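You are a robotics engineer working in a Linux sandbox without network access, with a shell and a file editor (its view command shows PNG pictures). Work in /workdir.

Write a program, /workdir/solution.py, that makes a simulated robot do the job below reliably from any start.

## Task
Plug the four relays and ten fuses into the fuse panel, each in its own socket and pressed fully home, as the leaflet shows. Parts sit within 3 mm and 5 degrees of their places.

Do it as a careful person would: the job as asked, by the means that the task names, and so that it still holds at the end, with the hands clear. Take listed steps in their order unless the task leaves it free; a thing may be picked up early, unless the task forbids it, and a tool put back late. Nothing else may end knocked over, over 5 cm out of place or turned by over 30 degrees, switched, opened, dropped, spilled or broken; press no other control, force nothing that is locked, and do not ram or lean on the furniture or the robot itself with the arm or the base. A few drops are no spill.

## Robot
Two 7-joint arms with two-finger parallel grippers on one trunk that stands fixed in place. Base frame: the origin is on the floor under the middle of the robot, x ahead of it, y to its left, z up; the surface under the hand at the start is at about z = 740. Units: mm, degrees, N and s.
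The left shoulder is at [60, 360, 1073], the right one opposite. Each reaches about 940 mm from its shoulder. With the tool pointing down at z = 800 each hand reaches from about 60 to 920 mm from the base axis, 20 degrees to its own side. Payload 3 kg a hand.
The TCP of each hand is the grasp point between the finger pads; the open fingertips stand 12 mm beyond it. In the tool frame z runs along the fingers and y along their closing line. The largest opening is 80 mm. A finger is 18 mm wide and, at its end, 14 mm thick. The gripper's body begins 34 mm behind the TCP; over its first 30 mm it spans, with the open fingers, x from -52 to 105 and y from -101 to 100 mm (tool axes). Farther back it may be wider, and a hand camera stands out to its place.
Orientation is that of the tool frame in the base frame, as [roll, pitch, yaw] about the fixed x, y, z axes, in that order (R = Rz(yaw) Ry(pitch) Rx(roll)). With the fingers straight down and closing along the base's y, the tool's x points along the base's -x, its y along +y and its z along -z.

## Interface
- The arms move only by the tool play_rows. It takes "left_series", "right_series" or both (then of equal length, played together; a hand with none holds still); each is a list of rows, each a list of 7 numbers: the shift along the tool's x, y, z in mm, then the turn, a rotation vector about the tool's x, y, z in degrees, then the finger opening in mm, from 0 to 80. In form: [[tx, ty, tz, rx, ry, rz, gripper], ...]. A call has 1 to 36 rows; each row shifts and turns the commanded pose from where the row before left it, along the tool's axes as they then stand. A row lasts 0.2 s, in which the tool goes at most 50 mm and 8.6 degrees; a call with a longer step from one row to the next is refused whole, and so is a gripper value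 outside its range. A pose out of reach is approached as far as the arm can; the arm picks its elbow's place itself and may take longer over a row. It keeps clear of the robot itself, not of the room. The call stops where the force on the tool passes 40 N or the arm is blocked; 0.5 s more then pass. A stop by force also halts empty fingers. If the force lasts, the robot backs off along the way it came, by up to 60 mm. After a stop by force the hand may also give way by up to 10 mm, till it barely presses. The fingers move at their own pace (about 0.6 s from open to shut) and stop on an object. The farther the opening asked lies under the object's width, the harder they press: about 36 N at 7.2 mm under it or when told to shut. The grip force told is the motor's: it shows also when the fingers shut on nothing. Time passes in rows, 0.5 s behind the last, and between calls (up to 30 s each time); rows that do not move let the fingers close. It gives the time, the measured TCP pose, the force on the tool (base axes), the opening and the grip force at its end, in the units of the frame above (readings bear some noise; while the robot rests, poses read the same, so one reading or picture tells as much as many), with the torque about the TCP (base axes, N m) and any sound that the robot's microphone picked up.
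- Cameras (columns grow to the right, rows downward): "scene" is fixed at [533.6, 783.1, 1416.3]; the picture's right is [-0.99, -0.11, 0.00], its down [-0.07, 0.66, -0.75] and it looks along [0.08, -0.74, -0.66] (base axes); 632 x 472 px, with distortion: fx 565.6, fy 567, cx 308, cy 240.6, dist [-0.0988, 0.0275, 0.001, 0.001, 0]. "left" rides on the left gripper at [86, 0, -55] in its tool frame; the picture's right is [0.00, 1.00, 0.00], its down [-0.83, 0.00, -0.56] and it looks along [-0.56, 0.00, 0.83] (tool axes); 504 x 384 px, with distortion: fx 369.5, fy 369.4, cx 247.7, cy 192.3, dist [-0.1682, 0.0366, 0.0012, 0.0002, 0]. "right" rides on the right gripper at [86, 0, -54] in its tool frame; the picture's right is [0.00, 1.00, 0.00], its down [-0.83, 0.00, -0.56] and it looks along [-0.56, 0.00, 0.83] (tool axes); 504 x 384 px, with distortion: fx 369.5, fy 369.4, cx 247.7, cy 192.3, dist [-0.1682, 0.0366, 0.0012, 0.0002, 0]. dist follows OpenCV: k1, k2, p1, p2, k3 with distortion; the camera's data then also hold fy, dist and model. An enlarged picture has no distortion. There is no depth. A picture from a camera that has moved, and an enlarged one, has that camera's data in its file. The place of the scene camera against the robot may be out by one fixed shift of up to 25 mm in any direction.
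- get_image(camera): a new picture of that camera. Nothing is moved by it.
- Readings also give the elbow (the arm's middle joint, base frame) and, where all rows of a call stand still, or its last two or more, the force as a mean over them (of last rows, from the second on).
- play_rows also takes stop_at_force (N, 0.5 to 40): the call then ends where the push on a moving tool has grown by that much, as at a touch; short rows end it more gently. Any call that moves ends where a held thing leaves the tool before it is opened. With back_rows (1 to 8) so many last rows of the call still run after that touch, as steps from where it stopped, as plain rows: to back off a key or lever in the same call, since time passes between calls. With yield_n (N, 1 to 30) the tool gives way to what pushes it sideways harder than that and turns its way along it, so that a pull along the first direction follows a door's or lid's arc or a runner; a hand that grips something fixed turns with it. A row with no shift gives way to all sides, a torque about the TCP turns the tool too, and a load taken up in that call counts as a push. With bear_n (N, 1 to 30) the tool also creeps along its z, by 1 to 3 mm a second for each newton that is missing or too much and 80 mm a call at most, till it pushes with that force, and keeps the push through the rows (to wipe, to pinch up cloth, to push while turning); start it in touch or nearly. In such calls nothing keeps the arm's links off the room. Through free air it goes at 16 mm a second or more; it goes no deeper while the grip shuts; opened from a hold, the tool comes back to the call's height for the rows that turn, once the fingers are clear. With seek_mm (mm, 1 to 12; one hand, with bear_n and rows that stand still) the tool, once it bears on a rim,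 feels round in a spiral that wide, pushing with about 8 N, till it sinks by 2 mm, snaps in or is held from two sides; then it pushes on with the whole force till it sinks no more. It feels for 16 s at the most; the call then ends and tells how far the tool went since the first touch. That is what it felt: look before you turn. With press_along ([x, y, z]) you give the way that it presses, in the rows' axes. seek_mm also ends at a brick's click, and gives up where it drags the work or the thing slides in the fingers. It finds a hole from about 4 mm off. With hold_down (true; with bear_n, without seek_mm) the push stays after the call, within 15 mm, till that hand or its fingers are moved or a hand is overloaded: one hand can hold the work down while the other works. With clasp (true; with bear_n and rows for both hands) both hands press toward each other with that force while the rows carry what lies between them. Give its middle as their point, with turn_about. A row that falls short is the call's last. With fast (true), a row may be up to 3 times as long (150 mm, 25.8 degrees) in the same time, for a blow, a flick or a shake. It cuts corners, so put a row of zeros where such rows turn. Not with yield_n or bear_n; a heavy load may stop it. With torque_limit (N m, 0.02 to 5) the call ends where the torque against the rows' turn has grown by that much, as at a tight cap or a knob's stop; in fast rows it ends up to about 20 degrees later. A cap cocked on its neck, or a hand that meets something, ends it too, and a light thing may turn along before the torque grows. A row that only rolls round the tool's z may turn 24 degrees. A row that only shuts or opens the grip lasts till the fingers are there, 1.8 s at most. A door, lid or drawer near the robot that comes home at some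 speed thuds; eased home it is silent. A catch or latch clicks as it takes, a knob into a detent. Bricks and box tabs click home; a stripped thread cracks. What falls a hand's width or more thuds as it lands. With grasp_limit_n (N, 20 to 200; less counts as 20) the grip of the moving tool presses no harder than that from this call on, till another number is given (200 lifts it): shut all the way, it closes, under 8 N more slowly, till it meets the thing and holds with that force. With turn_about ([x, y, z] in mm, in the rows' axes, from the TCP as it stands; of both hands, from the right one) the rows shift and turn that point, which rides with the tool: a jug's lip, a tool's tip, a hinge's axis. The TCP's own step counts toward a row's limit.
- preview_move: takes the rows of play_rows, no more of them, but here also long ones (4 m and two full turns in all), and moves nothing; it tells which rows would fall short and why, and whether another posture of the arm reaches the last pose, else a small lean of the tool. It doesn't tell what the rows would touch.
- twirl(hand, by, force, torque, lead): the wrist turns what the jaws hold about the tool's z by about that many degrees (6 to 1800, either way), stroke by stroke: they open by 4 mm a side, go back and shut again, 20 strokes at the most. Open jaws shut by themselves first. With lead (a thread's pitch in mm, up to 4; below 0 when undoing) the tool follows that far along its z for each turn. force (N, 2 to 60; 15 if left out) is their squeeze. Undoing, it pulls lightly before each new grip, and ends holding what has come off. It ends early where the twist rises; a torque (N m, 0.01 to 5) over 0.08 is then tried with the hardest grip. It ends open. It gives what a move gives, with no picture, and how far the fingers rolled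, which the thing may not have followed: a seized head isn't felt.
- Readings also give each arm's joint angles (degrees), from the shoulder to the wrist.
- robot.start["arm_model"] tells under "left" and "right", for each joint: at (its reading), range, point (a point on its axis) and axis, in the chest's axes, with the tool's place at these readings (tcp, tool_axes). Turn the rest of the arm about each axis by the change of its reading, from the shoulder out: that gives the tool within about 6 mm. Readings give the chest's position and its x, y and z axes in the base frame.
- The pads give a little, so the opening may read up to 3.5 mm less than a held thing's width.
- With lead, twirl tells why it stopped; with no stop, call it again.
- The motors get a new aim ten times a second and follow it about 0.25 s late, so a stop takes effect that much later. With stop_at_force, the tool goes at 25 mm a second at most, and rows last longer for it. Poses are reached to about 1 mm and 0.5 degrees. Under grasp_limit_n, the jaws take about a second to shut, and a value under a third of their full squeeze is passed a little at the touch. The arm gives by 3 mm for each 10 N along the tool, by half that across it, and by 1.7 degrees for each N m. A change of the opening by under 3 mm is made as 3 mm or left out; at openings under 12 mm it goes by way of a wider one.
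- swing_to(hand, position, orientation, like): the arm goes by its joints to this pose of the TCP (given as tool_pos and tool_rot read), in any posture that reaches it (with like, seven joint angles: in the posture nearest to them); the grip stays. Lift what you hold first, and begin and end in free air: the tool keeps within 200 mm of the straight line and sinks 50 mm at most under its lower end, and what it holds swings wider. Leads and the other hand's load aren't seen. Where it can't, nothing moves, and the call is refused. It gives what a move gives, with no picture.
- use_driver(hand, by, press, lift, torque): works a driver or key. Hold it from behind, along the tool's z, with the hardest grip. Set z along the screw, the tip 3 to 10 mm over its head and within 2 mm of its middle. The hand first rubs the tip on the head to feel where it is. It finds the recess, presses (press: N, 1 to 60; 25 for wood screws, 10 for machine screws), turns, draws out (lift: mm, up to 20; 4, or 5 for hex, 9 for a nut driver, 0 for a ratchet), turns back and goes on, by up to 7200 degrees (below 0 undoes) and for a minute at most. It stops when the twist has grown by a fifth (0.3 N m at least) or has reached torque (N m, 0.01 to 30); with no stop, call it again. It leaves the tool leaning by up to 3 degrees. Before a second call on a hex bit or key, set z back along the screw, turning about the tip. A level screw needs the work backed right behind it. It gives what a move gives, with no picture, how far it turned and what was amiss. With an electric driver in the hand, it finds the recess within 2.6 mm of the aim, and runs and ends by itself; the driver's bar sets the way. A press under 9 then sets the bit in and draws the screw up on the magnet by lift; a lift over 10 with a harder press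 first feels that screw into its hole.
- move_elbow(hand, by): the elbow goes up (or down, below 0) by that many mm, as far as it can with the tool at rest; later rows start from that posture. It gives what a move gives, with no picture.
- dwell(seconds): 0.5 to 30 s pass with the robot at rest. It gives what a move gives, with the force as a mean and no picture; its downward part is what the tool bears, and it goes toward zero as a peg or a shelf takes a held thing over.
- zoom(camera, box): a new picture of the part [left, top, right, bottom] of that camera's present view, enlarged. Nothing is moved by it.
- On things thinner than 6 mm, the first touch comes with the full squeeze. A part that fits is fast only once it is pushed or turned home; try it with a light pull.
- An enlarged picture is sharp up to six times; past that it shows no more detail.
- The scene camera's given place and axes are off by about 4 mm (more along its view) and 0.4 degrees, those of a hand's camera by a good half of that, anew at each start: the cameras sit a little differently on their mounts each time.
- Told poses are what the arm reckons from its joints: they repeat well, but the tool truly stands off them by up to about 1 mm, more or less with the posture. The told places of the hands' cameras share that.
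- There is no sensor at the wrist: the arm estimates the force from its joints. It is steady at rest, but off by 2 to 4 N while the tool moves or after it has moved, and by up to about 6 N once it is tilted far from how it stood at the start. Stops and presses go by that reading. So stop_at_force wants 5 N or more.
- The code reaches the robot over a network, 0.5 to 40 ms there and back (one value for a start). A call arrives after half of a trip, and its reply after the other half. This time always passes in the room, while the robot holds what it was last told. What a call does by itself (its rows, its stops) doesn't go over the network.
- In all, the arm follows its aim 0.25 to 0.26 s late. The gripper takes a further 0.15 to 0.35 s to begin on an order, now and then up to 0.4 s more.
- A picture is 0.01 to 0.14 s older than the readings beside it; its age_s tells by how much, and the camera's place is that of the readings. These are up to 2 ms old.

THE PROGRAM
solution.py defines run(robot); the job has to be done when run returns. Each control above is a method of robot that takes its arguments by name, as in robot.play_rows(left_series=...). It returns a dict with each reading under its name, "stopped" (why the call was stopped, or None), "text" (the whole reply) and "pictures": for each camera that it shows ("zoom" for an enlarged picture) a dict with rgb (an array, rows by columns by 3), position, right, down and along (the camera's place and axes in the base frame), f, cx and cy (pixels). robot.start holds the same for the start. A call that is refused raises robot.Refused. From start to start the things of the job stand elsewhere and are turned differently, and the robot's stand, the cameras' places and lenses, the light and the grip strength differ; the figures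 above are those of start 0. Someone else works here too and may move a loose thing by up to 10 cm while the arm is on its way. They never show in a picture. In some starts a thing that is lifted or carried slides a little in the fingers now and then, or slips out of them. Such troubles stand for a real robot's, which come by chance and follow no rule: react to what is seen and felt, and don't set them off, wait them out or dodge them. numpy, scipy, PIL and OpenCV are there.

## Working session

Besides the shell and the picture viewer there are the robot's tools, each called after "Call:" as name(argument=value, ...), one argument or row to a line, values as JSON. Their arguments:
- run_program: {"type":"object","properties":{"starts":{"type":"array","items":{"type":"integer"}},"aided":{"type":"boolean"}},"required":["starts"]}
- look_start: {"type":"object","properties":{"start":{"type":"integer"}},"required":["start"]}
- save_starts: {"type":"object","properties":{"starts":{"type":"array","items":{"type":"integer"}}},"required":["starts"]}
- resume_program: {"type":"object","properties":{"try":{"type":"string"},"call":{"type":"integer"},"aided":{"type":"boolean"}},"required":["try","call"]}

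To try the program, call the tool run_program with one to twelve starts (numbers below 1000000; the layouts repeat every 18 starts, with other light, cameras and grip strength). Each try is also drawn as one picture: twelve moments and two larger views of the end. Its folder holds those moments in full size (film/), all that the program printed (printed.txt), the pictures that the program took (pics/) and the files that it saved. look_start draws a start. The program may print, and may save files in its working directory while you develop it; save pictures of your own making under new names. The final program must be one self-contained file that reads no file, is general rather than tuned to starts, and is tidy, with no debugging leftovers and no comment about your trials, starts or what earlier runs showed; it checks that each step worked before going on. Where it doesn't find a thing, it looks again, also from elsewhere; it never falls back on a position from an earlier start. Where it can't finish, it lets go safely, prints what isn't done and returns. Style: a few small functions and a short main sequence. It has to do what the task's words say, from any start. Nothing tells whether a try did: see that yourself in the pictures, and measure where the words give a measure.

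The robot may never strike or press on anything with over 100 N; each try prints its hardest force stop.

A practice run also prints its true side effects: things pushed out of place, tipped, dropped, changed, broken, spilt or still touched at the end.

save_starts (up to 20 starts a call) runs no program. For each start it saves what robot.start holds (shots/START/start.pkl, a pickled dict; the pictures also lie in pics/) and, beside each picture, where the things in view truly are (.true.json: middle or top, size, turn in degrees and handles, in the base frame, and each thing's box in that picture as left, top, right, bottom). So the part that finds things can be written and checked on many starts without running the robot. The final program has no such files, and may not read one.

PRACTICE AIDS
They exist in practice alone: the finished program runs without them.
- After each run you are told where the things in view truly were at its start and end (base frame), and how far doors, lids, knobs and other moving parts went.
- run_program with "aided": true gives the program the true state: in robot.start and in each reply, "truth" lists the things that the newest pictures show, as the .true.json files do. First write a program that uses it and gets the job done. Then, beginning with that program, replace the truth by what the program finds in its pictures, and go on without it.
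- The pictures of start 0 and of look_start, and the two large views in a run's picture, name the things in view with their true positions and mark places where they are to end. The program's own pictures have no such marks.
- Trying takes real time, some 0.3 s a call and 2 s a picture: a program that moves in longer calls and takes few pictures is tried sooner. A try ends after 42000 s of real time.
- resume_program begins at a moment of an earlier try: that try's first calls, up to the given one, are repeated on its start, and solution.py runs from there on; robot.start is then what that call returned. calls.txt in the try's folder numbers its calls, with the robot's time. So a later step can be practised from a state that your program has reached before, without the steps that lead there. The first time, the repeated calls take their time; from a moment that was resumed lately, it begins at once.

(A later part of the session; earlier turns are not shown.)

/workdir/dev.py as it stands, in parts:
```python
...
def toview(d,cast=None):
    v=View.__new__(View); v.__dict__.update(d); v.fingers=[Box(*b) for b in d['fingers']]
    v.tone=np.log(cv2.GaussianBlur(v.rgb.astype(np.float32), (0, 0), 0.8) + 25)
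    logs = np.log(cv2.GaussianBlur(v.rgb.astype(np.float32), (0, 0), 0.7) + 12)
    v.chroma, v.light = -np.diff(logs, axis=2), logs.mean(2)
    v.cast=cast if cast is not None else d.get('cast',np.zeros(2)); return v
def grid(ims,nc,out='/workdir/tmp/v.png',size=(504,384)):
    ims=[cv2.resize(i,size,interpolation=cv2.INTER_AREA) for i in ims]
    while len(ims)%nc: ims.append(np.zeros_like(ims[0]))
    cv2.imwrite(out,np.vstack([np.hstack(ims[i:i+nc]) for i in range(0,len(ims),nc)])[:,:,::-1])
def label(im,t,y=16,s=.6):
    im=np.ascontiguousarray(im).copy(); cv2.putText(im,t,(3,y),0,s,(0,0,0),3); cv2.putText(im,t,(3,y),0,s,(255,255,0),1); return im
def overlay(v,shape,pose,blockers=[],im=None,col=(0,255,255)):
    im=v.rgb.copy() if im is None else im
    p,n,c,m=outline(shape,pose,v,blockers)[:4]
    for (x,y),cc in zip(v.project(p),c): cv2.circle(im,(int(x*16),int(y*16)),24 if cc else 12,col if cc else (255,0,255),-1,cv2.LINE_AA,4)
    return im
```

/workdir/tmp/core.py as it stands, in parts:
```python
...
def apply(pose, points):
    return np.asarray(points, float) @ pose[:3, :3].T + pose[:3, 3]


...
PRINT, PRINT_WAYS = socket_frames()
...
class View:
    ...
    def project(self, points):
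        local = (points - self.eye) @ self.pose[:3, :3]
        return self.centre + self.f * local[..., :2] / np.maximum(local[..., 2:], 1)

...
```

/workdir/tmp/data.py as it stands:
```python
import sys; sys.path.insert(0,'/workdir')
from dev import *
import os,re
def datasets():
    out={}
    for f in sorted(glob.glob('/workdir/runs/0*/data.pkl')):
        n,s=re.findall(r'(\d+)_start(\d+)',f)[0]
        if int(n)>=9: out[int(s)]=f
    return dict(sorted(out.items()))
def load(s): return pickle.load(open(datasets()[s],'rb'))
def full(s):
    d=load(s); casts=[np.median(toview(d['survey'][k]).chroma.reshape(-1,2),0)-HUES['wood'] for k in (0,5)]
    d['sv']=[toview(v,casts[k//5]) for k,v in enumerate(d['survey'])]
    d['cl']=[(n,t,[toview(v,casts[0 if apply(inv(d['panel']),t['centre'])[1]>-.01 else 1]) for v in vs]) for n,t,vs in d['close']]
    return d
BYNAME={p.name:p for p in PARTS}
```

Call:
run_program(
  starts=[8,12],
  aided=true,
)

```text
start 8: the program ran to its end; ended at 322 s after 215 calls; force stops 0; side effects: none; picture: runs/013_start8/film.png
truly, at the start (base frame, mm): black relay middle [580.0, 471.0, 754.0], turned 147.0 degrees; green relay middle [390.0, 239.0, 754.0], turned 24.0 degrees; grey relay middle [719.0, 278.0, 754.0], turned 79.0 degrees; yellow relay middle [690.0, 479.0, 754.0], turned -63.0 degrees; blue maxi fuse middle [706.0, -67.0, 744.0], turned 175.0 degrees; orange maxi fuse middle [743.0, -167.0, 744.0], turned -8.0 degrees; green maxi fuse middle [648.0, -290.0, 744.0], turned -157.0 degrees; red maxi fuse middle [452.0, -292.0, 744.0], turned 101.0 degrees; yellow blade fuse middle [666.0, -147.0, 743.0], turned 166.0 degrees; red blade fuse middle [392.0, -83.0, 743.0], turned -104.0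 degrees; green blade fuse middle [459.0, -220.0, 743.0], turned -84.0 degrees; brown blade fuse middle [459.0, -49.0, 743.0], turned 66.0 degrees; purple blade fuse middle [417.0, 50.0, 743.0], turned -146.0 degrees; fuse holder middle [585.0, -175.0, 749.0], turned -90.0 degrees; relay holder middle [585.0, 355.0, 749.0], turned -90.0 degrees; leaflet middle [860.0, 213.0, 873.0], turned -89.0 degrees
truly, at the end (base frame, mm): black relay middle [619.0, 178.0, 797.0], turned -89.0 degrees; green relay middle [390.0, 239.0, 754.0], turned 24.0 degrees; grey relay middle [719.0, 278.0, 754.0], turned 79.0 degrees; yellow relay middle [690.0, 479.0, 754.0], turned -63.0 degrees; blue maxi fuse middle [548.0, 39.0, 794.0], turned 178.0 degrees; orange maxi fuse middle [561.0, 166.0, 795.0], turned 90.0 degrees; green maxi fuse middle [648.0, -290.0, 744.0], turned -157.0 degrees; red maxi fuse middle [452.0, -292.0, 744.0], turned 101.0 degrees; yellow blade fuse middle [540.0, 1.0, 793.0], turned -85.0 degrees; red blade fuse middle [561.0, 66.0, 793.0], turned -89.0 degrees; green blade fuse middle [459.0, -220.0, 743.0], turned -84.0 degrees; brown blade fuse middle [459.0, -49.0, 743.0], turned 66.0 degrees; blue blade fuse middle [577.0, -291.0, 743.0], turned 66.0 degrees; purple blade fuse middle [417.0, 50.0, 743.0], turned -146.0 degrees; relay holder middle [585.0, 355.0, 749.0], turned -90.0 degrees
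was")
<run_path>.Trouble: it is not where it was

inspect red blade fuse [390.45 -84.43 743.88  14.56 119.92 119.92] 1.62 1.0
pick red blade fuse right lean 0.0 moved [-0.64 -0.29 -0.19] [-0.    0.    0.03] 0.9977922
 touch True True [-0.35  0.44 -0.98] [-0.6 -0.7  0.7]
 shut 17.8 18.9 [-0.35  0.44 -0.98] [-0.5 -0.3  0.1] [  8.04   0.     9.07 -69.38 -69.27  69.51]
 lifted 17.8 None
 put True [ 0.06 -0.1   0.4 ] [-1.3 -0.2  1.4] 17.8
pick red blade fuse left lean 80.0 moved [ 1.96 -2.75  0.47] [-0.   -0.    0.34] 0.87867385
 touch True True [-0.06 -0.22 -0.41] [-0.9 -0.5  1.1]
 shut 18.1 18.9 [-0.16 -0.22 -0.41] [-1.6 -0.4  0.9] [  -5.52    0.     18.06 -121.75 -122.05   10.59]
 lifted 18.1 None
 sight panel [-0.16 -0.73 -0.02  0.16  0.06 -0.15] 0.97590363 83 part [-0.13  1.78  1.07 19.39  0.06  0.11] 0.83831596
 off [ 0.3   2.5  12.76 19.32 -0.07  0.33]
  at [ 0.15 -0.36  9.52 -0.08  0.05  0.14] [ 0.06  0.17 -0.  ]
  at [ 0.05 -0.26  7.91 -0.08  0.05  0.14] [-0.09  0.54 -0.  ]
 down True 0.38 [ 0.25 -0.27  6.42 -0.08  0.05  0.14] [ 0.6 -2.2 -0.1] 
 sight panel [-0.05 -1.16 -0.21  0.08  0.08 -0.24] 0.9790583 52 part [-0.16  2.5  -0.09  3.98  0.22  0.32] 0.86536753
 off [0.03 2.62 6.46 3.97 0.26 0.56]
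  at [-0.31  0.46  9.83 -0.03  0.01  0.01] [-0.5   0.55 -0.  ]
  at [-0.21  0.16  8.43 -0.03  0.01  0.01] [-0.21  0.1  -0.  ]
 down True 0.67 [-0.21  0.45  6.13 -0.03  0.01  0.01] [ 0.  -2.5  0.6] 
 sight panel [-0. -0.  0.  0. -0. -0.] 0.0 0 part [ 0. -0.  0. -0.  0. -0.] 0.0
 off [-0.39 -0.61  5.91  0.06  0.09 -0.23]
  at [-0.09 -0.21  9.01  0.06  0.09 -0.23] [-0.57 -0.07 -0.  ]
  at [-0.09 -0.21  7.81  0.06  0.09 -0.23] [-0.53  0.16  0.  ]
 down True 0.89 [-0.19 -0.01  5.91  0.06  0.09 -0.23] [ 0.3 -0.2  0.1] 
 sight panel [-0. -0.  0.  0. -0. -0.] 0.0 0 part [ 0. -0.  0. -0. -0. -0.] 0.0
 off [-0.19 -0.01  5.91  0.06  0.09 -0.23]
  at [ 0.01 -0.11  9.51  0.06  0.09 -0.23] [-0.17  0.13 -0.  ]
  at [-0.19 -0.21  8.11  0.06  0.09 -0.23] [-0.23  0.26 -0.  ]
 down True 1.09 [-0.09 -0.11  5.71  0.06  0.09 -0.23] [ 1.2 -1.7  0.5] 
 bear 10 [ 0.19 -0.18  5.66 -0.24  0.09 -0.33] [-1.  -0.7 10.1] None []
 bear 15 [ 0.2   0.    5.58 -0.35  0.01 -0.38] [-2.4 -0.1 15.1] None []
 bear 20 [ 0.03  1.6   4.68 -0.35 -0.07 -0.32] [-4.1  3.9 16.8] None []
 bear 25 [-0.19  2.42  3.26 -0.24  0.09 -0.23] [-6.2  6.9 23.8] None []
 bear 30 [-0.11  2.4   3.18 -0.34  0.17 -0.29] [-7.8  7.  31.8] None []
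 sight panel [-0. -0.  0.  0. -0. -0.] 0.0 0 part [ 0.  0.  0. -0.  0. -0.] 0.0

start 12: the program ran to its end; ended at 393 s after 291 calls; force stops 0; side effects: none; picture: runs/013_start12/film.png
truly, at the start (base frame, mm): black relay middle [488.0, 289.0, 754.0], turned -84.0 degrees; green relay middle [496.0, 34.0, 758.0], turned 180.0 degrees; grey relay middle [695.0, 233.0, 754.0], turned -25.0 degrees; yellow relay middle [493.0, 398.0, 754.0], turned -128.0 degrees; blue maxi fuse middle [344.0, -94.0, 744.0], turned -70.0 degrees; orange maxi fuse middle [707.0, -94.0, 744.0], turned -84.0 degrees; green maxi fuse middle [468.0, -141.0, 744.0], turned -23.0 degrees; red maxi fuse middle [735.0, -225.0, 744.0], turned 114.0 degrees; yellow blade fuse middle [459.0, -227.0, 743.0], turned 118.0 degrees; red blade fuse middle [688.0, -374.0, 743.0], turned 176.0 degrees; green blade fuse middle [765.0, -292.0, 743.0], turned 17.0 degrees; brown blade fuse middle [511.0, -74.0, 749.0], turned -179.0 degrees; blue blade fuse middle [443.0, 28.0, 743.0], turned 137.0 degrees; purple blade fuse middle [694.0, 96.0, 743.0], turned 173.0 degrees; fuse holder middle [585.0, -225.0, 749.0], turned -90.0 degrees; relay holder middle [585.0, 305.0, 749.0], turned -90.0 degrees
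truly, at the end (base frame, mm): black relay middle [619.0, 128.0, 797.0], turned -89.0 degrees; green relay middle [496.0, 34.0, 758.0], turned 180.0 degrees; grey relay middle [695.0, 233.0, 754.0], turned -25.0 degrees; yellow relay middle [493.0, 398.0, 754.0], turned -128.0 degrees; blue maxi fuse middle [588.0, 204.0, 748.0], turned -90.0 degrees; orange maxi fuse middle [561.0, 116.0, 795.0], turned -90.0 degrees; green maxi fuse middle [468.0, -141.0, 744.0], turned -23.0 degrees; red maxi fuse middle [735.0, -225.0, 744.0], turned 114.0 degrees; yellow blade fuse middle [563.0, 38.0, 793.0], turned -85.0 degrees; red blade fuse middle [561.0, 16.0, 797.0], turned -90.0 degrees; green blade fuse middle [765.0, -292.0, 743.0], turned 17.0 degrees; brown blade fuse middle [511.0, -74.0, 749.0], turned -179.0 degrees; blue blade fuse middle [443.0, 28.0, 743.0], turned 137.0 degrees; purple blade fuse middle [694.0, 96.0, 743.0], turned 173.0 degrees; relay holder middle [585.0, 305.0, 749.0], turned -90.0 degrees; fuse holder middle [585.0, -225.0, 749.0], turned -90.0 degrees
   65.98   65.98] 1.59 1.0
pick red blade fuse right lean 0.0 moved [ 0.02  0.1  -0.09] [-0.  0.  0.] 0.9726669
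 touch True True [-0.14 -0.83 -0.25] [-0.8  0.3  0.8]
 shut 17.8 18.9 [-0.14 -0.83 -0.25] [-0.9  0.4  0.9] [  7.66   0.     9.77 -69.1  -69.18  69.43]
 lifted 17.8 None
 put True [0.   0.   0.06] [-0.8  0.3  1.1] 17.8
pick red blade fuse right lean 80.0 moved [ 0.19  0.09 -0.12] [ 0.    0.   -0.29] 0.96622425
 touch True True [-0.36 -0.51 -0.62] [-0.9  1.1  0.7]
 shut 17.8 18.9 [-0.36 -0.61 -0.62] [-0.7  1.1  0.6] [  -5.3     0.     18.22 -121.99 -122.31   10.94]
 lifted 17.8 None
 sight panel [ 1.52 -1.42  0.63 -0.03  0.03 -0.27] 1.0 71 part [-0.96  0.81 -0.56 10.87  0.03  0.  ] 0.8841184
 off [ 0.16 -0.17 10.58 10.75  0.23  0.2 ]
  at [-0.15  0.5   9.89  0.06 -0.3  -0.13] [-0.51 -0.52 -0.  ]
  at [-0.05  0.4   8.39  0.06 -0.3  -0.13] [-0.73 -0.04 -0.  ]
 down True 0.97 [-0.51  0.74  5.83 -0.14 -0.02 -0.04] [-0.5  0.5  1.3] 
 sight panel [ 1.66 -1.73  0.37 -0.08  0.01 -0.44] 0.93663895 93 part [0.36 4.18 1.37 6.67 0.   0.03] 0.8923115
 off [-0.12  4.7   7.42  6.47 -0.03  0.16]
  at [-0.78  0.81  9.27 -0.03  0.13 -0.03] [ 0.16 -0.5   0.  ]
  at [-0.78 -0.09  8.67 -0.03  0.13 -0.03] [-0.58  0.31  0.  ]
 down True -1.87 [-0.58  0.01  8.67 -0.03  0.13 -0.03] [-1.2  0.4  0.5] 
 sight panel [ 1.79 -2.08  0.45 -0.05  0.06 -0.39] 0.9092983 100 part [-0.19 -2.17 -1.99 -6.95 -0.17 -0.04] 0.94764215
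 off [-0.61 -2.54  6.6  -6.95  0.02 -0.11]
  at [-0.48  0.27  9.33  0.15 -0.05 -0.08] [-0.4   0.22  0.  ]
  at [ 0.48 -0.83  7.93  0.15  0.04 -0.11] [-0.9   0.44 -0.  ]
 down True 0.97 [ 0.21 -0.63  5.83  0.15 -0.05 -0.08] [ 1.3  0.4 -0.5] 
 sight panel [ 1.65 -1.68  0.32 -0.1   0.03 -0.42] 0.94493276 98 part [-0.22  1.3   0.16 -3.86  0.14  0.08] 0.8946863
 off [-0.16  1.08  6.1  -3.77  0.05  0.03]
  at [-0.54 -0.16  9.5  -0.17  0.35  0.04] [ 0.85 -0.22  0.  ]
  at [-0.64  0.04  8.4  -0.17  0.35  0.04] [ 0.41 -0.35 -0.  ]
 down True 0.2 [-0.71 -0.07  6.6  -0.17  0.25  0.07] [-1.   1.5 -0.2] 
 bear 10 [-0.61 -0.31  5.78  0.03  0.25  0.07] [-2.2 -0.6  9.6] None []
 bear 15 [-0.9  -1.44  5.19 -0.07  0.25  0.17] [-3.4 -0.2 14.5] None []
 bear 20 [-0.82 -2.    4.81 -0.27  0.35  0.24] [-5.3  1.5 20.6] None []
 bear 25 [-0.81 -2.5   4.31 -0.27  0.35  0.34] [-6.5  1.1 24.1] None []
 bear 30 [-0.49 -2.18 -3.   -0.17  0.25  0.27] [-3.8  1.7 17.2] None []
 sight panel [ 1.49 -1.42  0.37 -0.04  0.03 -0.26] 0.98550725 69 part [-0.04 -1.    2.7  -5.03 -0.27 -0.17] 0.4909343
```

```bash
cd /workdir; ls runs/013_start8; head -c 9000 runs/013_start8/printed.txt
```

```text
calls.txt
film
film.png
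notes.pkl
pics
printed.txt
solution.py
cal [-0.77 -2.07 -1.98 -0.14  0.04  0.01] [584.16 101.22 790.3    0.    -0.    -0.16]
cal [ 1.37  2.37  0.82  0.18 -0.03  0.1 ] [585.05  99.79 790.3    0.03  -0.01   0.15]
inspect black relay [572.42 475.49 754.32 -50.25  92.91 -92.93] 2.01 0.9537599
pick black relay left lean 0.0 moved [ 1.6  -1.56 -0.79] [-0.    0.    0.05] 0.94840336
 touch False False [0.28 0.15 0.06] [-0.2 -1.8  2.1]
 shut 28.0 27.9 [ 0.18  0.15 -0.04] [-0.3 -1.8  2.2] [  9.52   0.     4.46  69.4  -69.23 -69.48]
 lifted 28.0 None
 put False [-0.07 -0.5  -0.27] [ 0.6 -0.9  3.1] 28.0
pick black relay right lean 80.0 moved [-3.25  1.26 -0.23] [-0.    0.   -0.54] 0.92516875
 touch False False [-0.76  0.44  0.5 ] [ 0.1 -1.8 -0.3]
 shut 27.4 27.9 [-0.86  0.44  0.5 ] [ 0.1 -1.7 -0.3] [   0.9     0.     19.41  122.15 -121.92  -10.92]
 lifted 27.4 None
 sight panel [-1.36  0.78  0.32  0.    0.01 -0.12] 0.9130435 23 part [-1.14  0.38 -2.42  0.17  0.32 -0.47] 0.955092
 off [ 0.24 -0.19 13.35  0.32  0.42 -0.48]
  at [-0.07 -0.19 13.72 -0.18  0.12  0.06] [-0.28  0.13 -0.  ]
  at [-0.17 -0.19 12.32 -0.18  0.12  0.06] [-0.25  0.26 -0.  ]
 down True 4.38 [ 0.13 -0.1   6.62 -0.18  0.12  0.06] [-0.5 -0.6 -1.4] 
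 bear 10 [ 0.03  0.1   5.42 -0.18  0.12  0.06] [-3.  -5.3 10.3] None []
 bear 15 [ 0.03  0.2   5.02 -0.18  0.12  0.06] [-3.5 -6.8 13.5] None []
 bear 20 [ 0.29 -0.1   3.82 -0.18  0.22  0.08] [-5.7 -9.1 18.2] None []
 bear 25 [ 0.03 -0.06 -0.58 -0.08  0.13  0.06] [-7.5 -9.5 20.6] None ['heard: snap']
 bear 30 [ 0.04  0.02 -0.67  0.12 -0.17  0.01] [-13.1 -14.6  31.4] None []
 sight panel [-1.55  1.2   0.11 -0.07  0.03 -0.08] 1.0 25 part [ 0.03  0.25  0.37  0.52  0.04 -0.  ] 1.0
FAILED green relay Trouble('no free way for the arm')   ~~~~~~~~~~~~~~~~~~~^^^^^^^^^^^^^^^^^^^^
  File "solution.py", line 705, in travel
    *way, last = self.route(joints, boxes)
                 ~~~~~~~~~~^^^^^^^^^^^^^^^
  File "solution.py", line 687, in route
    raise Trouble("no free way for the arm")
<run_path>.Trouble: no free way for the arm

inspect blue maxi fuse [700.48 -64.82 744.35  71.55  65.62  65.62] 2.04 1.0
pick blue maxi fuse right lean 0.0 moved [ 0.04 -0.13 -0.38] [ 0.    0.   -0.03] 0.97429013
 touch True False [-0.2   0.11 -0.99] [-2.8 -2.5  4. ]
 shut 28.2 28.9 [ 0.1   0.21 -0.99] [-0.2 -1.6  2.6] [ 12.3    0.     7.36 -69.34 -69.2   69.2 ]
 lifted 28.2 None
 put False [0.06 0.11 0.33] [-1.1 -2.5  5.6] 28.2
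pick blue maxi fuse right lean 80.0 moved [ 0.88 -0.   -0.14] [ 0.   0.  -0.3] 0.49051818
FAILED blue maxi fuse Trouble('it is not where it was') Traceback (most recent call last):
  File "solution.py", line 1094, in run
    hold=pick(bench,part,plan)
  File "solution.py", line 963, in pick
    raise Trouble("it is not where it was")
<run_path>.Trouble: it is not where it was

inspect orange maxi fuse [ 746.54 -166.18  744.53   65.45  -74.95  -75.24] 1.75 0.9714358
pick orange maxi fuse left lean 40.0 moved [ 1.18 -2.   -0.16] [ 0.   -0.    0.32] 0.9275935
 touch True True [-0.03 -0.65 -0.89] [-1.2 -1.7  0. ]
 shut 28.2 28.9 [-0.03 -0.65 -0.89] [-1.3 -1.6  0. ] [  7.57  -0.    19.94 -97.56 -97.25  45.36]
 lifted 28.2 None
 sight panel [-0.94 -1.33  0.18 -0.07  0.05 -0.41] 0.45016232 295 part [-0.4  -1.44 -0.31  0.12  0.44 -0.15] 0.83752066
 off [ 0.01 -0.75 17.24  0.15  0.5   0.15]
  at [ 0.92  0.22 15.76  0.05 -0.2   0.09] [0.15 0.19 0.  ]
  at [-0.89  0.11 14.05  0.05 -0.14  0.12] [-0.7  -0.01 -0.  ]
 down True 1.52 [-0.47 -0.62 10.98 -0.05 -0.2   0.09] [ 0.4 -2.1 -0.9] 
 bear 10 [ 0.15 -0.78  6.42 -0.25 -0.26  0.07] [ 3.  -2.7  2.8] None []
 bear 15 [ 0.13 -0.55  4.36 -0.46 -0.51  0.08] [ 1.6 -2.2 13.3] None []
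 bear 20 [ 0.42 -0.54  0.86 -0.46 -0.45  0.1 ] [ 2.9 -2.4 12.6] None ['heard: snap']
 bear 25 [ 0.51 -0.57 -0.32 -0.55 -0.19 -0.01] [-0.3 -1.4 24. ] None []
 bear 30 [ 0.46 -0.64 -0.38 -0.75 -0.06 -0.06] [-1.6 -1.3 29.5] None []
 sight panel [-0. -0.  0.  0. -0. -0.] 0.0 0 part [ 0. -0.  0. -0.  0.  0.] 0.0
inspect yellow blade fuse [ 662.47 -144.94  743.04   75.43   58.68   58.68] 1.64 0.9947917
pick yellow blade fuse right lean 0.0 moved [-0.35 -0.06 -0.18] [ 0.    0.   -0.12] 1.0
 touch True False [ 0.11  0.4  -0.99] [-1.2 -3.6  4.2]
 shut 17.9 18.9 [ 0.11  0.5  -0.99] [-0.4 -1.1  5.4] [  7.68  -0.     9.06 -69.3  -69.25  69.25]
 lifted 17.8 None
 put True [ 0.49 -0.16  0.16] [ 0.4 -1.8  0. ] 17.8
pick yellow blade fuse right lean 80.0 moved [-0.08  0.49 -0.07] [0.  0.  0.9] 0.43340257
FAILED yellow blade fuse Trouble('it is not where it was') Traceback (most recent call last):
  File "solution.py", line 1094, in run
    hold=pick(bench,part,plan)
  File "solution.py", line 963, in pick
    raise Trouble("it is not where it was")
<run_path>.Trouble: it is not where it was

inspect red blade fuse [390.45 -84.43 743.88  14.56 119.92 119.92] 1.62 1.0
pick red blade fuse right lean 0.0 moved [-0.64 -0.29 -0.19] [-0.    0.    0.03] 0.9977922
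 touch True True [-0.35  0.44 -0.98] [-0.6 -0.7  0.7]
 shut 17.8 18.9 [-0.35  0.44 -0.98] [-0.5 -0.3  0.1] [  8.04   0.     9.07 -69.38 -69.27  69.51]
 lifted 17.8 None
 put True [ 0.06 -0.1   0.4 ] [-1.3 -0.2  1.4] 17.8
pick red blade fuse left lean 80.0 moved [ 1.96 -2.75  0.47] [-0.   -0.    0.34] 0.87867385
 touch True True [-0.06 -0.22 -0.41] [-0.9 -0.5  1.1]
 shut 18.1 18.9 [-0.16 -0.22 -0.41] [-1.6 -0.4  0.9] [  -5.52    0.     18.06 -121.75 -122.05   10.59]
 lifted 18.1 None
 sight panel [-0.16 -0.73 -0.02  0.16  0.06 -0.15] 0.97590363 83 part [-0.13  1.78  1.07 19.39  0.06  0.11] 0.83831596
 off [ 0.3   2.5  12.76 19.32 -0.07  0.33]
  at [ 0.15 -0.36  9.52 -0.08  0.05  0.14] [ 0.06  0.17 -0.  ]
  at [ 0.05 -0.26  7.91 -0.08  0.05  0.14] [-0.09  0.54 -0.  ]
 down True 0.38 [ 0.25 -0.27  6.42 -0.08  0.05  0.14] [ 0.6 -2.2 -0.1] 
 sight panel [-0.05 -1.16 -0.21  0.08  0.08 -0.24] 0.9790583 52 part [-0.16  2.5  -0.09  3.98  0.22  0.32] 0.86536753
 off [0.03 2.62 6.46 3.97 0.26 0.56]
  at [-0.31  0.46  9.83 -0.03  0.01  0.01] [-0.5   0.55 -0.  ]
  at [-0.21  0.16  8.43 -0.03  0.01  0.01] [-0.21  0.1  -0.  ]
 down True 0.67 [-0.21  0.45  6.13 -0.03  0.01  0.01] [ 0.  -2.5  0.6] 
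 sight panel [-0. -0.  0.  0. -0. -0.] 0.0 0 part [ 0. -0.  0. -0.  0. -0.] 0.0
 off [-0.39 -0.61  5.91  0.06  0.09 -0.23]
  at [-0.09 -0.21  9.01  0.06  0.09 -0.23] [-0.57 -0.07 -0.  ]
  at [-0.09 -0.21  7.81  0.06  0.09 -0.23] [-0.53  0.16  0.  ]
 down True 0.89 [-0.19 -0.01  5.91  0.06  0.09 -0.23] [ 0.3 -0.2  0.1] 
 sight panel [-0. -0.  0.  0. -0. -0.] 0.0 0 part [ 0. -0.  0. -0. -0. -0.] 0.0
 off [-0.19 -0.01  5.91  0.06  0.09 -0.23]
  at [ 0.01 -0.11  9.51  0.06  0.09 -0.23] [-0.17  0.13 -0.  ]
  at [-0.19 -0.21  8.11  0.06  0.09 -0.23] [-0.23  0.26 -0.  ]
 down True 1.09 [-0.09 -0.11  5.71  0.06  0.09 -0.23] [ 1.2 -1.7  0.5] 
 bear 10 [ 0.19 -0.18  5.66 -0.24  0.09 -0.33] [-1.  -0.7 10.1] None []
 bear 15 [ 0.2   0.    5.58 -0.35  0.01 -0.38] [-2.4 -0.1 15.1] None []
 bear 20 [ 0.03  1.6   4.68 -0.35 -0.07 -0.32] [-4.1  3.9 16.8] None []
 bear 25 [-0.19  2.42  3.26 -0.24  0.09 -0.23] [-6.2  6.9 23.8] None []
 bear 30 [-0.11  2.4   3.18 -0.34  0.17 -0.29] [-7.8  7.  31.8] None []
 sight panel [-0. -0.  0.  0. -0. -0.] 0.0 0 part [ 0.  0.  0. -0.  0. -0.] 0.0
```

```bash
cd /workdir; export OMP_NUM_THREADS=1 OPENBLAS_NUM_THREADS=1; cat > tmp/notes.py <<'E'
import sys; sys.path.insert(0,'/workdir/tmp')
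from data import *
def notes(run): return [(w,BYNAME[n],toview(v),k) for w,n,v,k in pickle.load(open(glob.glob(f'/workdir/runs/{run}/notes.pkl')[0],'rb'))]
def draw(i,w,part,v,k,dots=True):
    im=v.rgb.copy()
    if dots:
        if 'pose' in k: im=overlay(v,part.shape,k['pose'],im=im)
        if 'panel' in k:
            for x,y in v.project(apply(k['panel'],PRINT)):
                if abs(x)<2000 and abs(y)<2000: cv2.circle(im,(int(x*16),int(y*16)),20,(255,0,0),-1,cv2.LINE_AA,4)
    return label(im,f'{i} {w} {part.name}')
if __name__=='__main__':
    N=notes(sys.argv[1]); sel=[int(a) for a in sys.argv[2:]] or range(len(N))
    ims=[draw(i,*N[i]) for i in sel]
    if len(ims)>20: grid(ims,7,size=(280,213))
    elif len(ims)>6: grid(ims,4,size=(440,335))
    else: grid(ims,3)
E
python tmp/notes.py 013_start12
```

```text
(no output)
```

View /workdir/tmp/v.png

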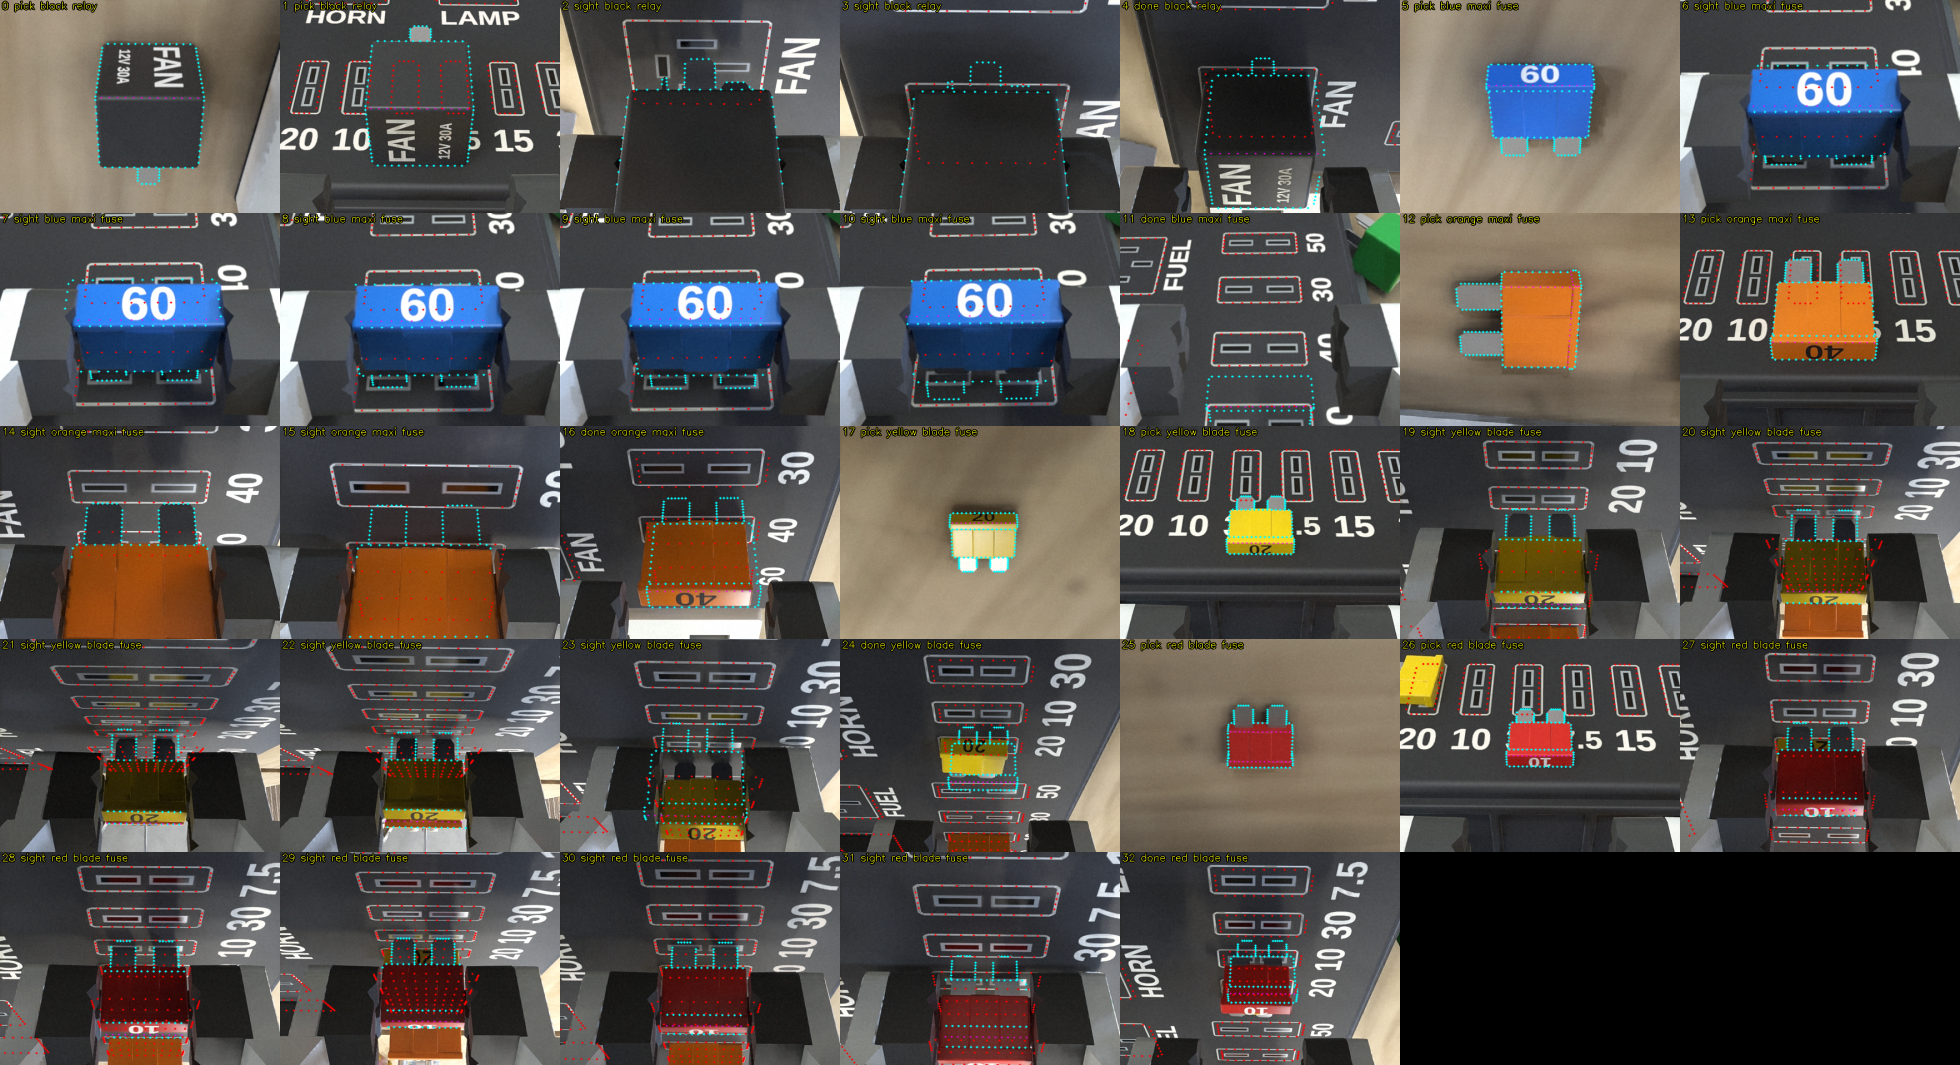

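```bash
cd /workdir; export OMP_NUM_THREADS=1 OPENBLAS_NUM_THREADS=1; python - <<'E'
import sys; sys.path.insert(0,'/workdir/tmp')
from notes import *
N=notes('013_start12')
g=lambda im:(255*(im/255.)**.6).astype(np.uint8)
grid([g(draw(i,*N[i],dots=False)) for i in (19,20,27,28,14,2)],3,size=(600,457))
E
grep -n -A22 "inspect yellow blade" runs/013_start12/printed.txt | cut -c1-200; grep -A14 "inspect blue maxi" runs/013_start12/printed.txt | cut -c1-200;  grep -B1 "bear" runs/013_start12/printed.txt | head -30| cut -c1-200
```

```text
84:inspect yellow blade fuse [ 459.56 -223.57  743.47   88.03   22.04   22.04] 1.76 1.0
85-pick yellow blade fuse right lean 0.0 moved [-0.31 -0.41  0.16] [0.   0.   0.14] 0.99703
86- touch True True [-0.26 -0.37 -0.4 ] [-0.3  1.3  0. ]
87- shut 17.8 18.9 [-0.26 -0.27 -0.5 ] [-0.6  1.4  0.1] [ -4.84  -0.     9.54 -69.13  69.32 -69.45]
88- lifted 17.8 None
89- put True [-0.   -0.73  0.31] [0.3 0.  1.4] 17.8
90-pick yellow blade fuse right lean 80.0 moved [-0.36  0.32 -0.07] [ 0.   -0.   -0.29] 0.9567904
91- touch True True [ 0.69 -0.41 -0.77] [ 1.   0.9 -0.6]
92- shut 18.2 18.9 [ 0.69 -0.51 -0.67] [ 0.5  0.9 -0.7] [  -5.4    -0.     17.18 -121.98 -122.03   10.83]
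93- lifted 18.2 None
94- sight panel [ 1.4  -1.57  0.67 -0.04  0.02 -0.24] 0.9867547 69 part [-0.73  5.83  2.5  15.29 -0.45 -0.06] 0.6346059
95- off [ 0.45  4.46 13.55 15.27 -0.32  0.27]
96-  at [ 0.5   0.32  9.58  0.07 -0.2   0.04] [-0.75  0.4   0.  ]
97-  at [ 0.07  0.02  8.48  0.07 -0.11 -0.  ] [-0.3  0.7 -0. ]
98- down True -0.88 [ 0.2  -0.08  7.68  0.07 -0.2   0.04] [-0.6  1.5  0.8] 
99- sight panel [ 1.62 -1.72  0.49 -0.04  0.03 -0.27] 0.9739307 83 part [-0.19  1.81 -0.66  8.13 -0.02 -0.05] 0.7894379
100- off [ 0.22  1.6   7.2   8.2  -0.21  0.03]
101-  at [-0.2  -0.19  9.31  0.1  -0.07  0.04] [-0.23  0.99  0.  ]
102-  at [-0.   -0.09  8.31  0.1  -0.07  0.04] [-0.45  0.78 -0.  ]
103- down True 1.19 [-0.31 -0.19  5.61  0.1  -0.07  0.04] [0.2 1.8 0.4] 
104- sight panel [ 1.74 -1.71 -0.06 -0.12  0.01 -0.34] 0.84632146 126 part [ 0.13  3.06  0.29 -1.62 -0.05 -0.02] 0.7817126
105- off [-0.09  2.91  6.44 -1.61 -0.14  0.09]
106-  at [-0.22 -0.04  9.37 -0.01  0.04 -0.02] [-0.42  0.14  0.  ]
inspect blue maxi fuse [ 346.57  -97.37  744.88   20.26 -116.56 -116.57] 1.85 0.9953491
pick blue maxi fuse left lean 10.0 moved [-1.62  1.21 -0.26] [0.   0.   0.15] 0.7931598
 touch True True [-0.34  0.56 -0.36] [-1.3  0.5  2.2]
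 shut 28.0 28.9 [-0.34  0.56 -0.36] [-1.2  0.   1.8] [-12.99  -0.    11.86 -76.63  76.82 -64.13]
 lifted 28.0 None
 sight panel [ 0.66  0.18  0.67  0.08  0.01 -0.03] 1.0 36 part [0.83 1.96 0.43 1.92 0.07 0.14] 0.7416403
 off [ 0.03  1.77 17.04  1.74  0.23 -0.08]
  at [ 0.22  0.01 14.99 -0.07 -0.2  -0.11] [ 0.01 -0.11  0.  ]
  at [ 0.33 -0.09 13.89 -0.07 -0.21 -0.11] [-0.18 -0.12  0.  ]
 down True -0.89 [ 0.32  0.11 13.39 -0.07 -0.19 -0.11] [-0.5  1.   0. ] 
 sight panel [ 0.56  0.07  0.47  0.09  0.03 -0.04] 1.0 36 part [-0.31  0.91  1.02  0.8   0.25 -0.04] 0.6509542
 off [ 0.09  1.14 14.58  0.71  0.05 -0.13]
  at [ 0.18 -0.65 15.28 -0.09  0.07 -0.14] [-0.12 -0.45  0.  ]
  at [ 0.18 -0.07 14.99 -0.19  0.09 -0.14] [-0.34  0.2  -0.  ]
 down True -2.48 [ 0.18  0.15 14.98 -0.09  0.08 -0.14] [-0.7 -0.6  1. ] 
 down True 3.48 [ 0.02 -0.33  7.52  0.08  0.12  0.23] [-0.8  0.1  0.1] 
 bear 10 [ 0.09 -0.23  6.22  0.08  0.22  0.25] [-3.6 -2.4  8.6] None []
 bear 15 [ 0.22 -0.1   5.23  0.18  0.12  0.23] [-5.6 -4.1 13.2] None []
 bear 20 [ 0.56 -0.3   4.13  0.18  0.03  0.21] [-5.8 -4.9 18.3] None []
 bear 25 [ 0.29  0.03 -0.07  0.28 -0.07  0.2 ] [-7.4 -5.7 19.4] None ['heard: snap']
 bear 30 [ 0.35  0.13 -0.15  0.58 -0.27  0.16] [-12.7 -10.1  29.9] None []
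--
 down True 3.2 [-0.14  0.23  9.3   0.25  0.03 -0.3 ] [-0.9  0.   1.5] 
 bear 10 [-0.08  0.24  9.25 -0.03  0.16 -0.3 ] [-2.7  1.1 10.6] None []
 bear 15 [-0.02  0.18  9.18 -0.21  0.24 -0.4 ] [-3.9  2.1 16.3] None []
 bear 20 [ 0.15  0.25  9.1  -0.31  0.27 -0.5 ] [-3.9  2.4 18.6] None []
 bear 25 [ 0.29  0.22  8.97 -0.75  0.19 -0.4 ] [-6.1  3.7 24.5] None []
 bear 30 [ 0.41  0.08  8.9  -0.88  0.11 -0.41] [-7.   4.5 30.1] None []
--
 down True 4.53 [-0.3  -0.03  7.97  0.3  -0.15  0.23] [ 0.1  1.6 -0.9] 
 bear 10 [-0.43  0.17  6.17  0.3  -0.06  0.21] [-3.8 -2.2  7.6] None []
 bear 15 [-0.53  0.04  4.78  0.2  -0.06  0.21] [-5.9 -4.3 14.4] None []
 bear 20 [-0.49 -0.25  3.52 -0.1   0.14  0.18] [-4.7 -4.8 18.4] None []
 bear 25 [-0.48 -0.39 -0.27 -0.2   0.14  0.28] [-6.7 -6.7 22. ] None ['heard: snap']
 bear 30 [-0.53 -0.58 -0.43 -0.5   0.34  0.34] [-8.9 -7.7 29.2] None []
--
 down True -3.87 [ 0.48 -0.02 10.67 -0.06 -0.11  0.08] [-0.1  0.7  0.3] 
 bear 10 [ 0.46 -0.05 10.56 -0.26 -0.02  0.15] [-3.3 -2.  10.1] None []
 bear 15 [ 0.34 -0.09 10.55 -0.46  0.08  0.21] [-5.4 -3.4 16.2] None []
 bear 20 [ 0.42 -0.19  9.45 -0.46  0.17  0.18] [-6.1 -3.6 18.3] None []
 bear 25 [ 0.32  0.48  5.35 -0.56  0.17  0.08] [-6.  -3.4 20.1] None []
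 bear 30 [-0.13  1.08  4.15 -0.56 -0.11  0.18] [-8.1 -6.6 29.3] None []
--
 down True 0.2 [-0.71 -0.07  6.6  -0.17  0.25  0.07] [-1.   1.5 -0.2] 
 bear 10 [-0.61 -0.31  5.78  0.03  0.25  0.07] [-2.2 -0.6  9.6] None []
```

View /workdir/tmp/v.png

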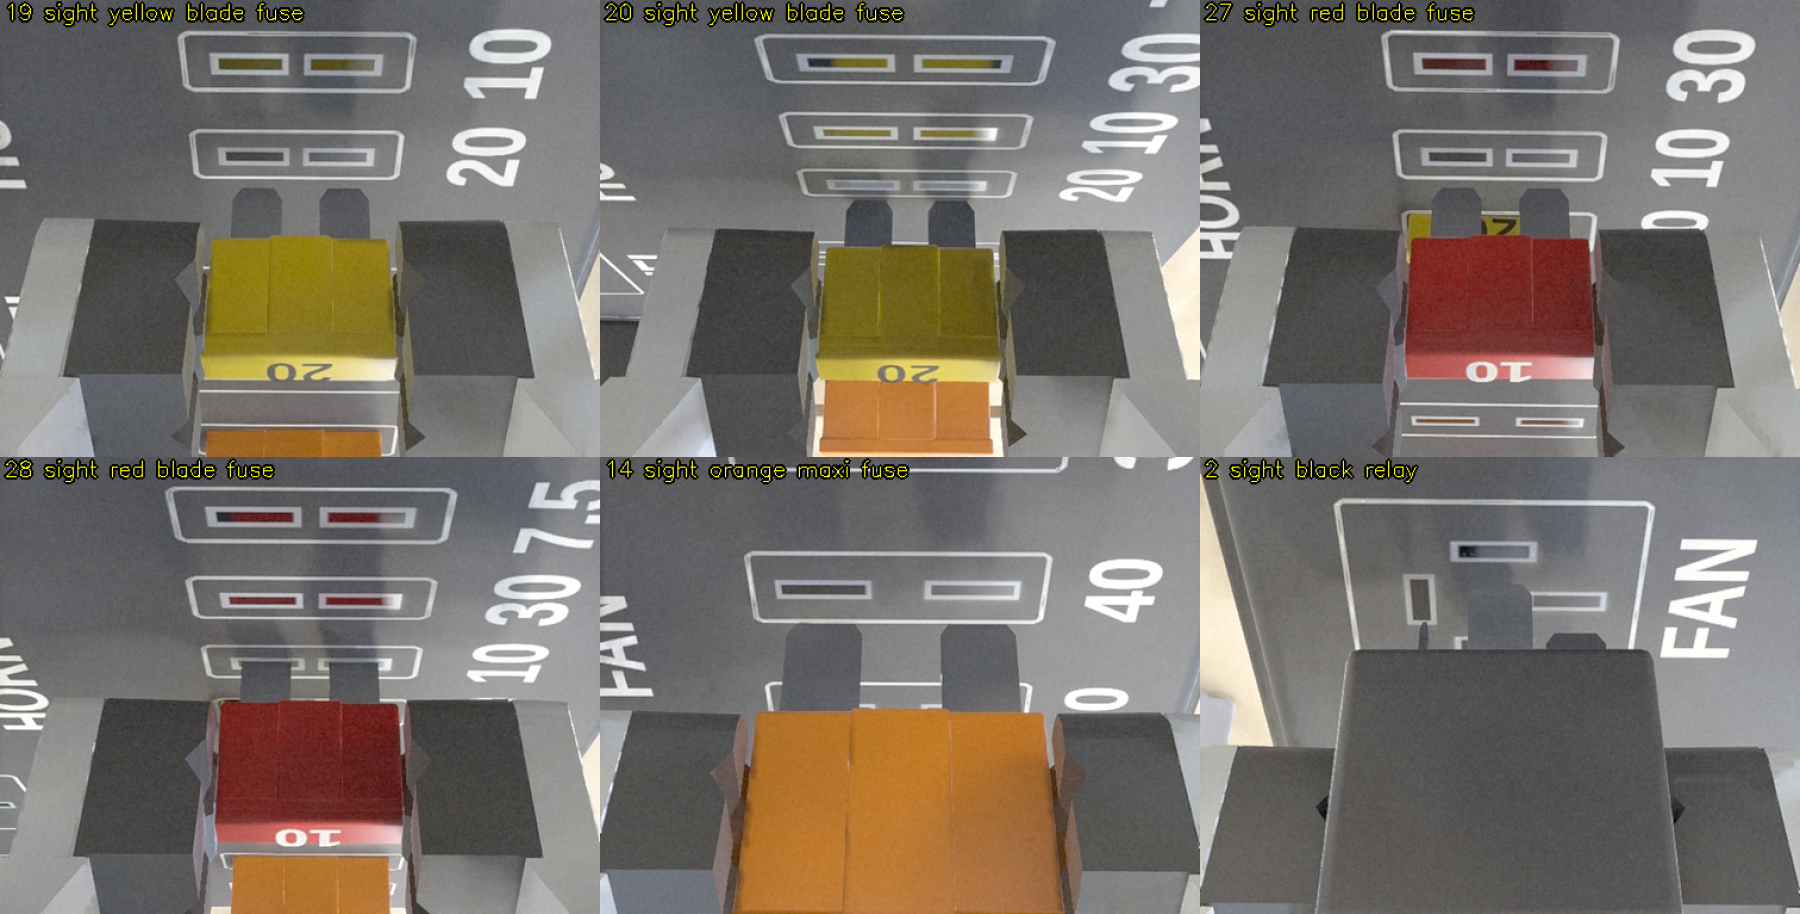

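```bash
cd /workdir; export OMP_NUM_THREADS=1 OPENBLAS_NUM_THREADS=1; python - <<'E'
import sys; sys.path.insert(0,'/workdir/tmp')
from notes import *
N=notes('013_start8')
print([(i,n[0],n[1].name) for i,n in enumerate(N) if n[0]=='pick'])
sel=[i for i,n in enumerate(N) if n[0]=='pick']
grid([draw(i,*N[i]) for i in (sel[1],sel[3],sel[6],sel[8])],2,size=(600,457))
E
grep -n "" runs/013_start8/calls.txt | sed -n '48,70p' | cut -c1-220; grep -B3 -A8 FAILED runs/013_start12/printed.txt | cut -c1-150 | head -30
```

```text
[(0, 'pick', 'black relay'), (1, 'pick', 'black relay'), (5, 'pick', 'blue maxi fuse'), (6, 'pick', 'blue maxi fuse'), (7, 'pick', 'orange maxi fuse'), (11, 'pick', 'yellow blade fuse'), (12, 'pick', 'yellow blade fuse'), (13, 'pick', 'red blade fuse'), (14, 'pick', 'red blade fuse')]
48:48 80.6 s play_rows
49:49 80.6 s zoom
50:50 83.4 s play_rows
51:51 84.3 s play_rows
52:52 85.4 s play_rows
53:53 86.7 s play_rows
54:54 87.9 s swing_to
55:55 90.0 s swing_to
56:56 92.1 s swing_to
57:57 93.1 s swing_to
58:58 94.6 s play_rows
59:59 94.6 s zoom
60:60 95.3 s play_rows
61:61 96.0 s play_rows
62:62 96.7 s play_rows
63:63 98.3 s play_rows
64:64 99.4 s play_rows
65:65 100.5 s play_rows
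66:66 101.6 s play_rows
67:67 102.7 s play_rows
68:68 103.8 s play_rows
69:69 103.8 s zoom
70:70 106.0 s play_rows
 bear 25 [ 0.29  0.03 -0.07  0.28 -0.07  0.2 ] [-7.4 -5.7 19.4] None ['heard: snap']
 bear 30 [ 0.35  0.13 -0.15  0.58 -0.27  0.16] [-12.7 -10.1  29.9] None []
 sight panel [ 1.43 -1.19  0.45 -0.05  0.02 -0.27] 1.0 26 part [ 0.08 -0.08  0.24  0.83  0.43 -0.24] 1.0
FAILED green relay Trouble('no free way for the arm')   ~~~~~~~~~~~~~~~~~~~^^^^^^^^^^^^^^^^^^^^
  File "solution.py", line 705, in travel
    *way, last = self.route(joints, boxes)
                 ~~~~~~~~~~^^^^^^^^^^^^^^^
  File "solution.py", line 687, in route
    raise Trouble("no free way for the arm")
<run_path>.Trouble: no free way for the arm

inspect blue maxi fuse [ 346.57  -97.37  744.88   20.26 -116.56 -116.57] 1.85 0.9953491
```

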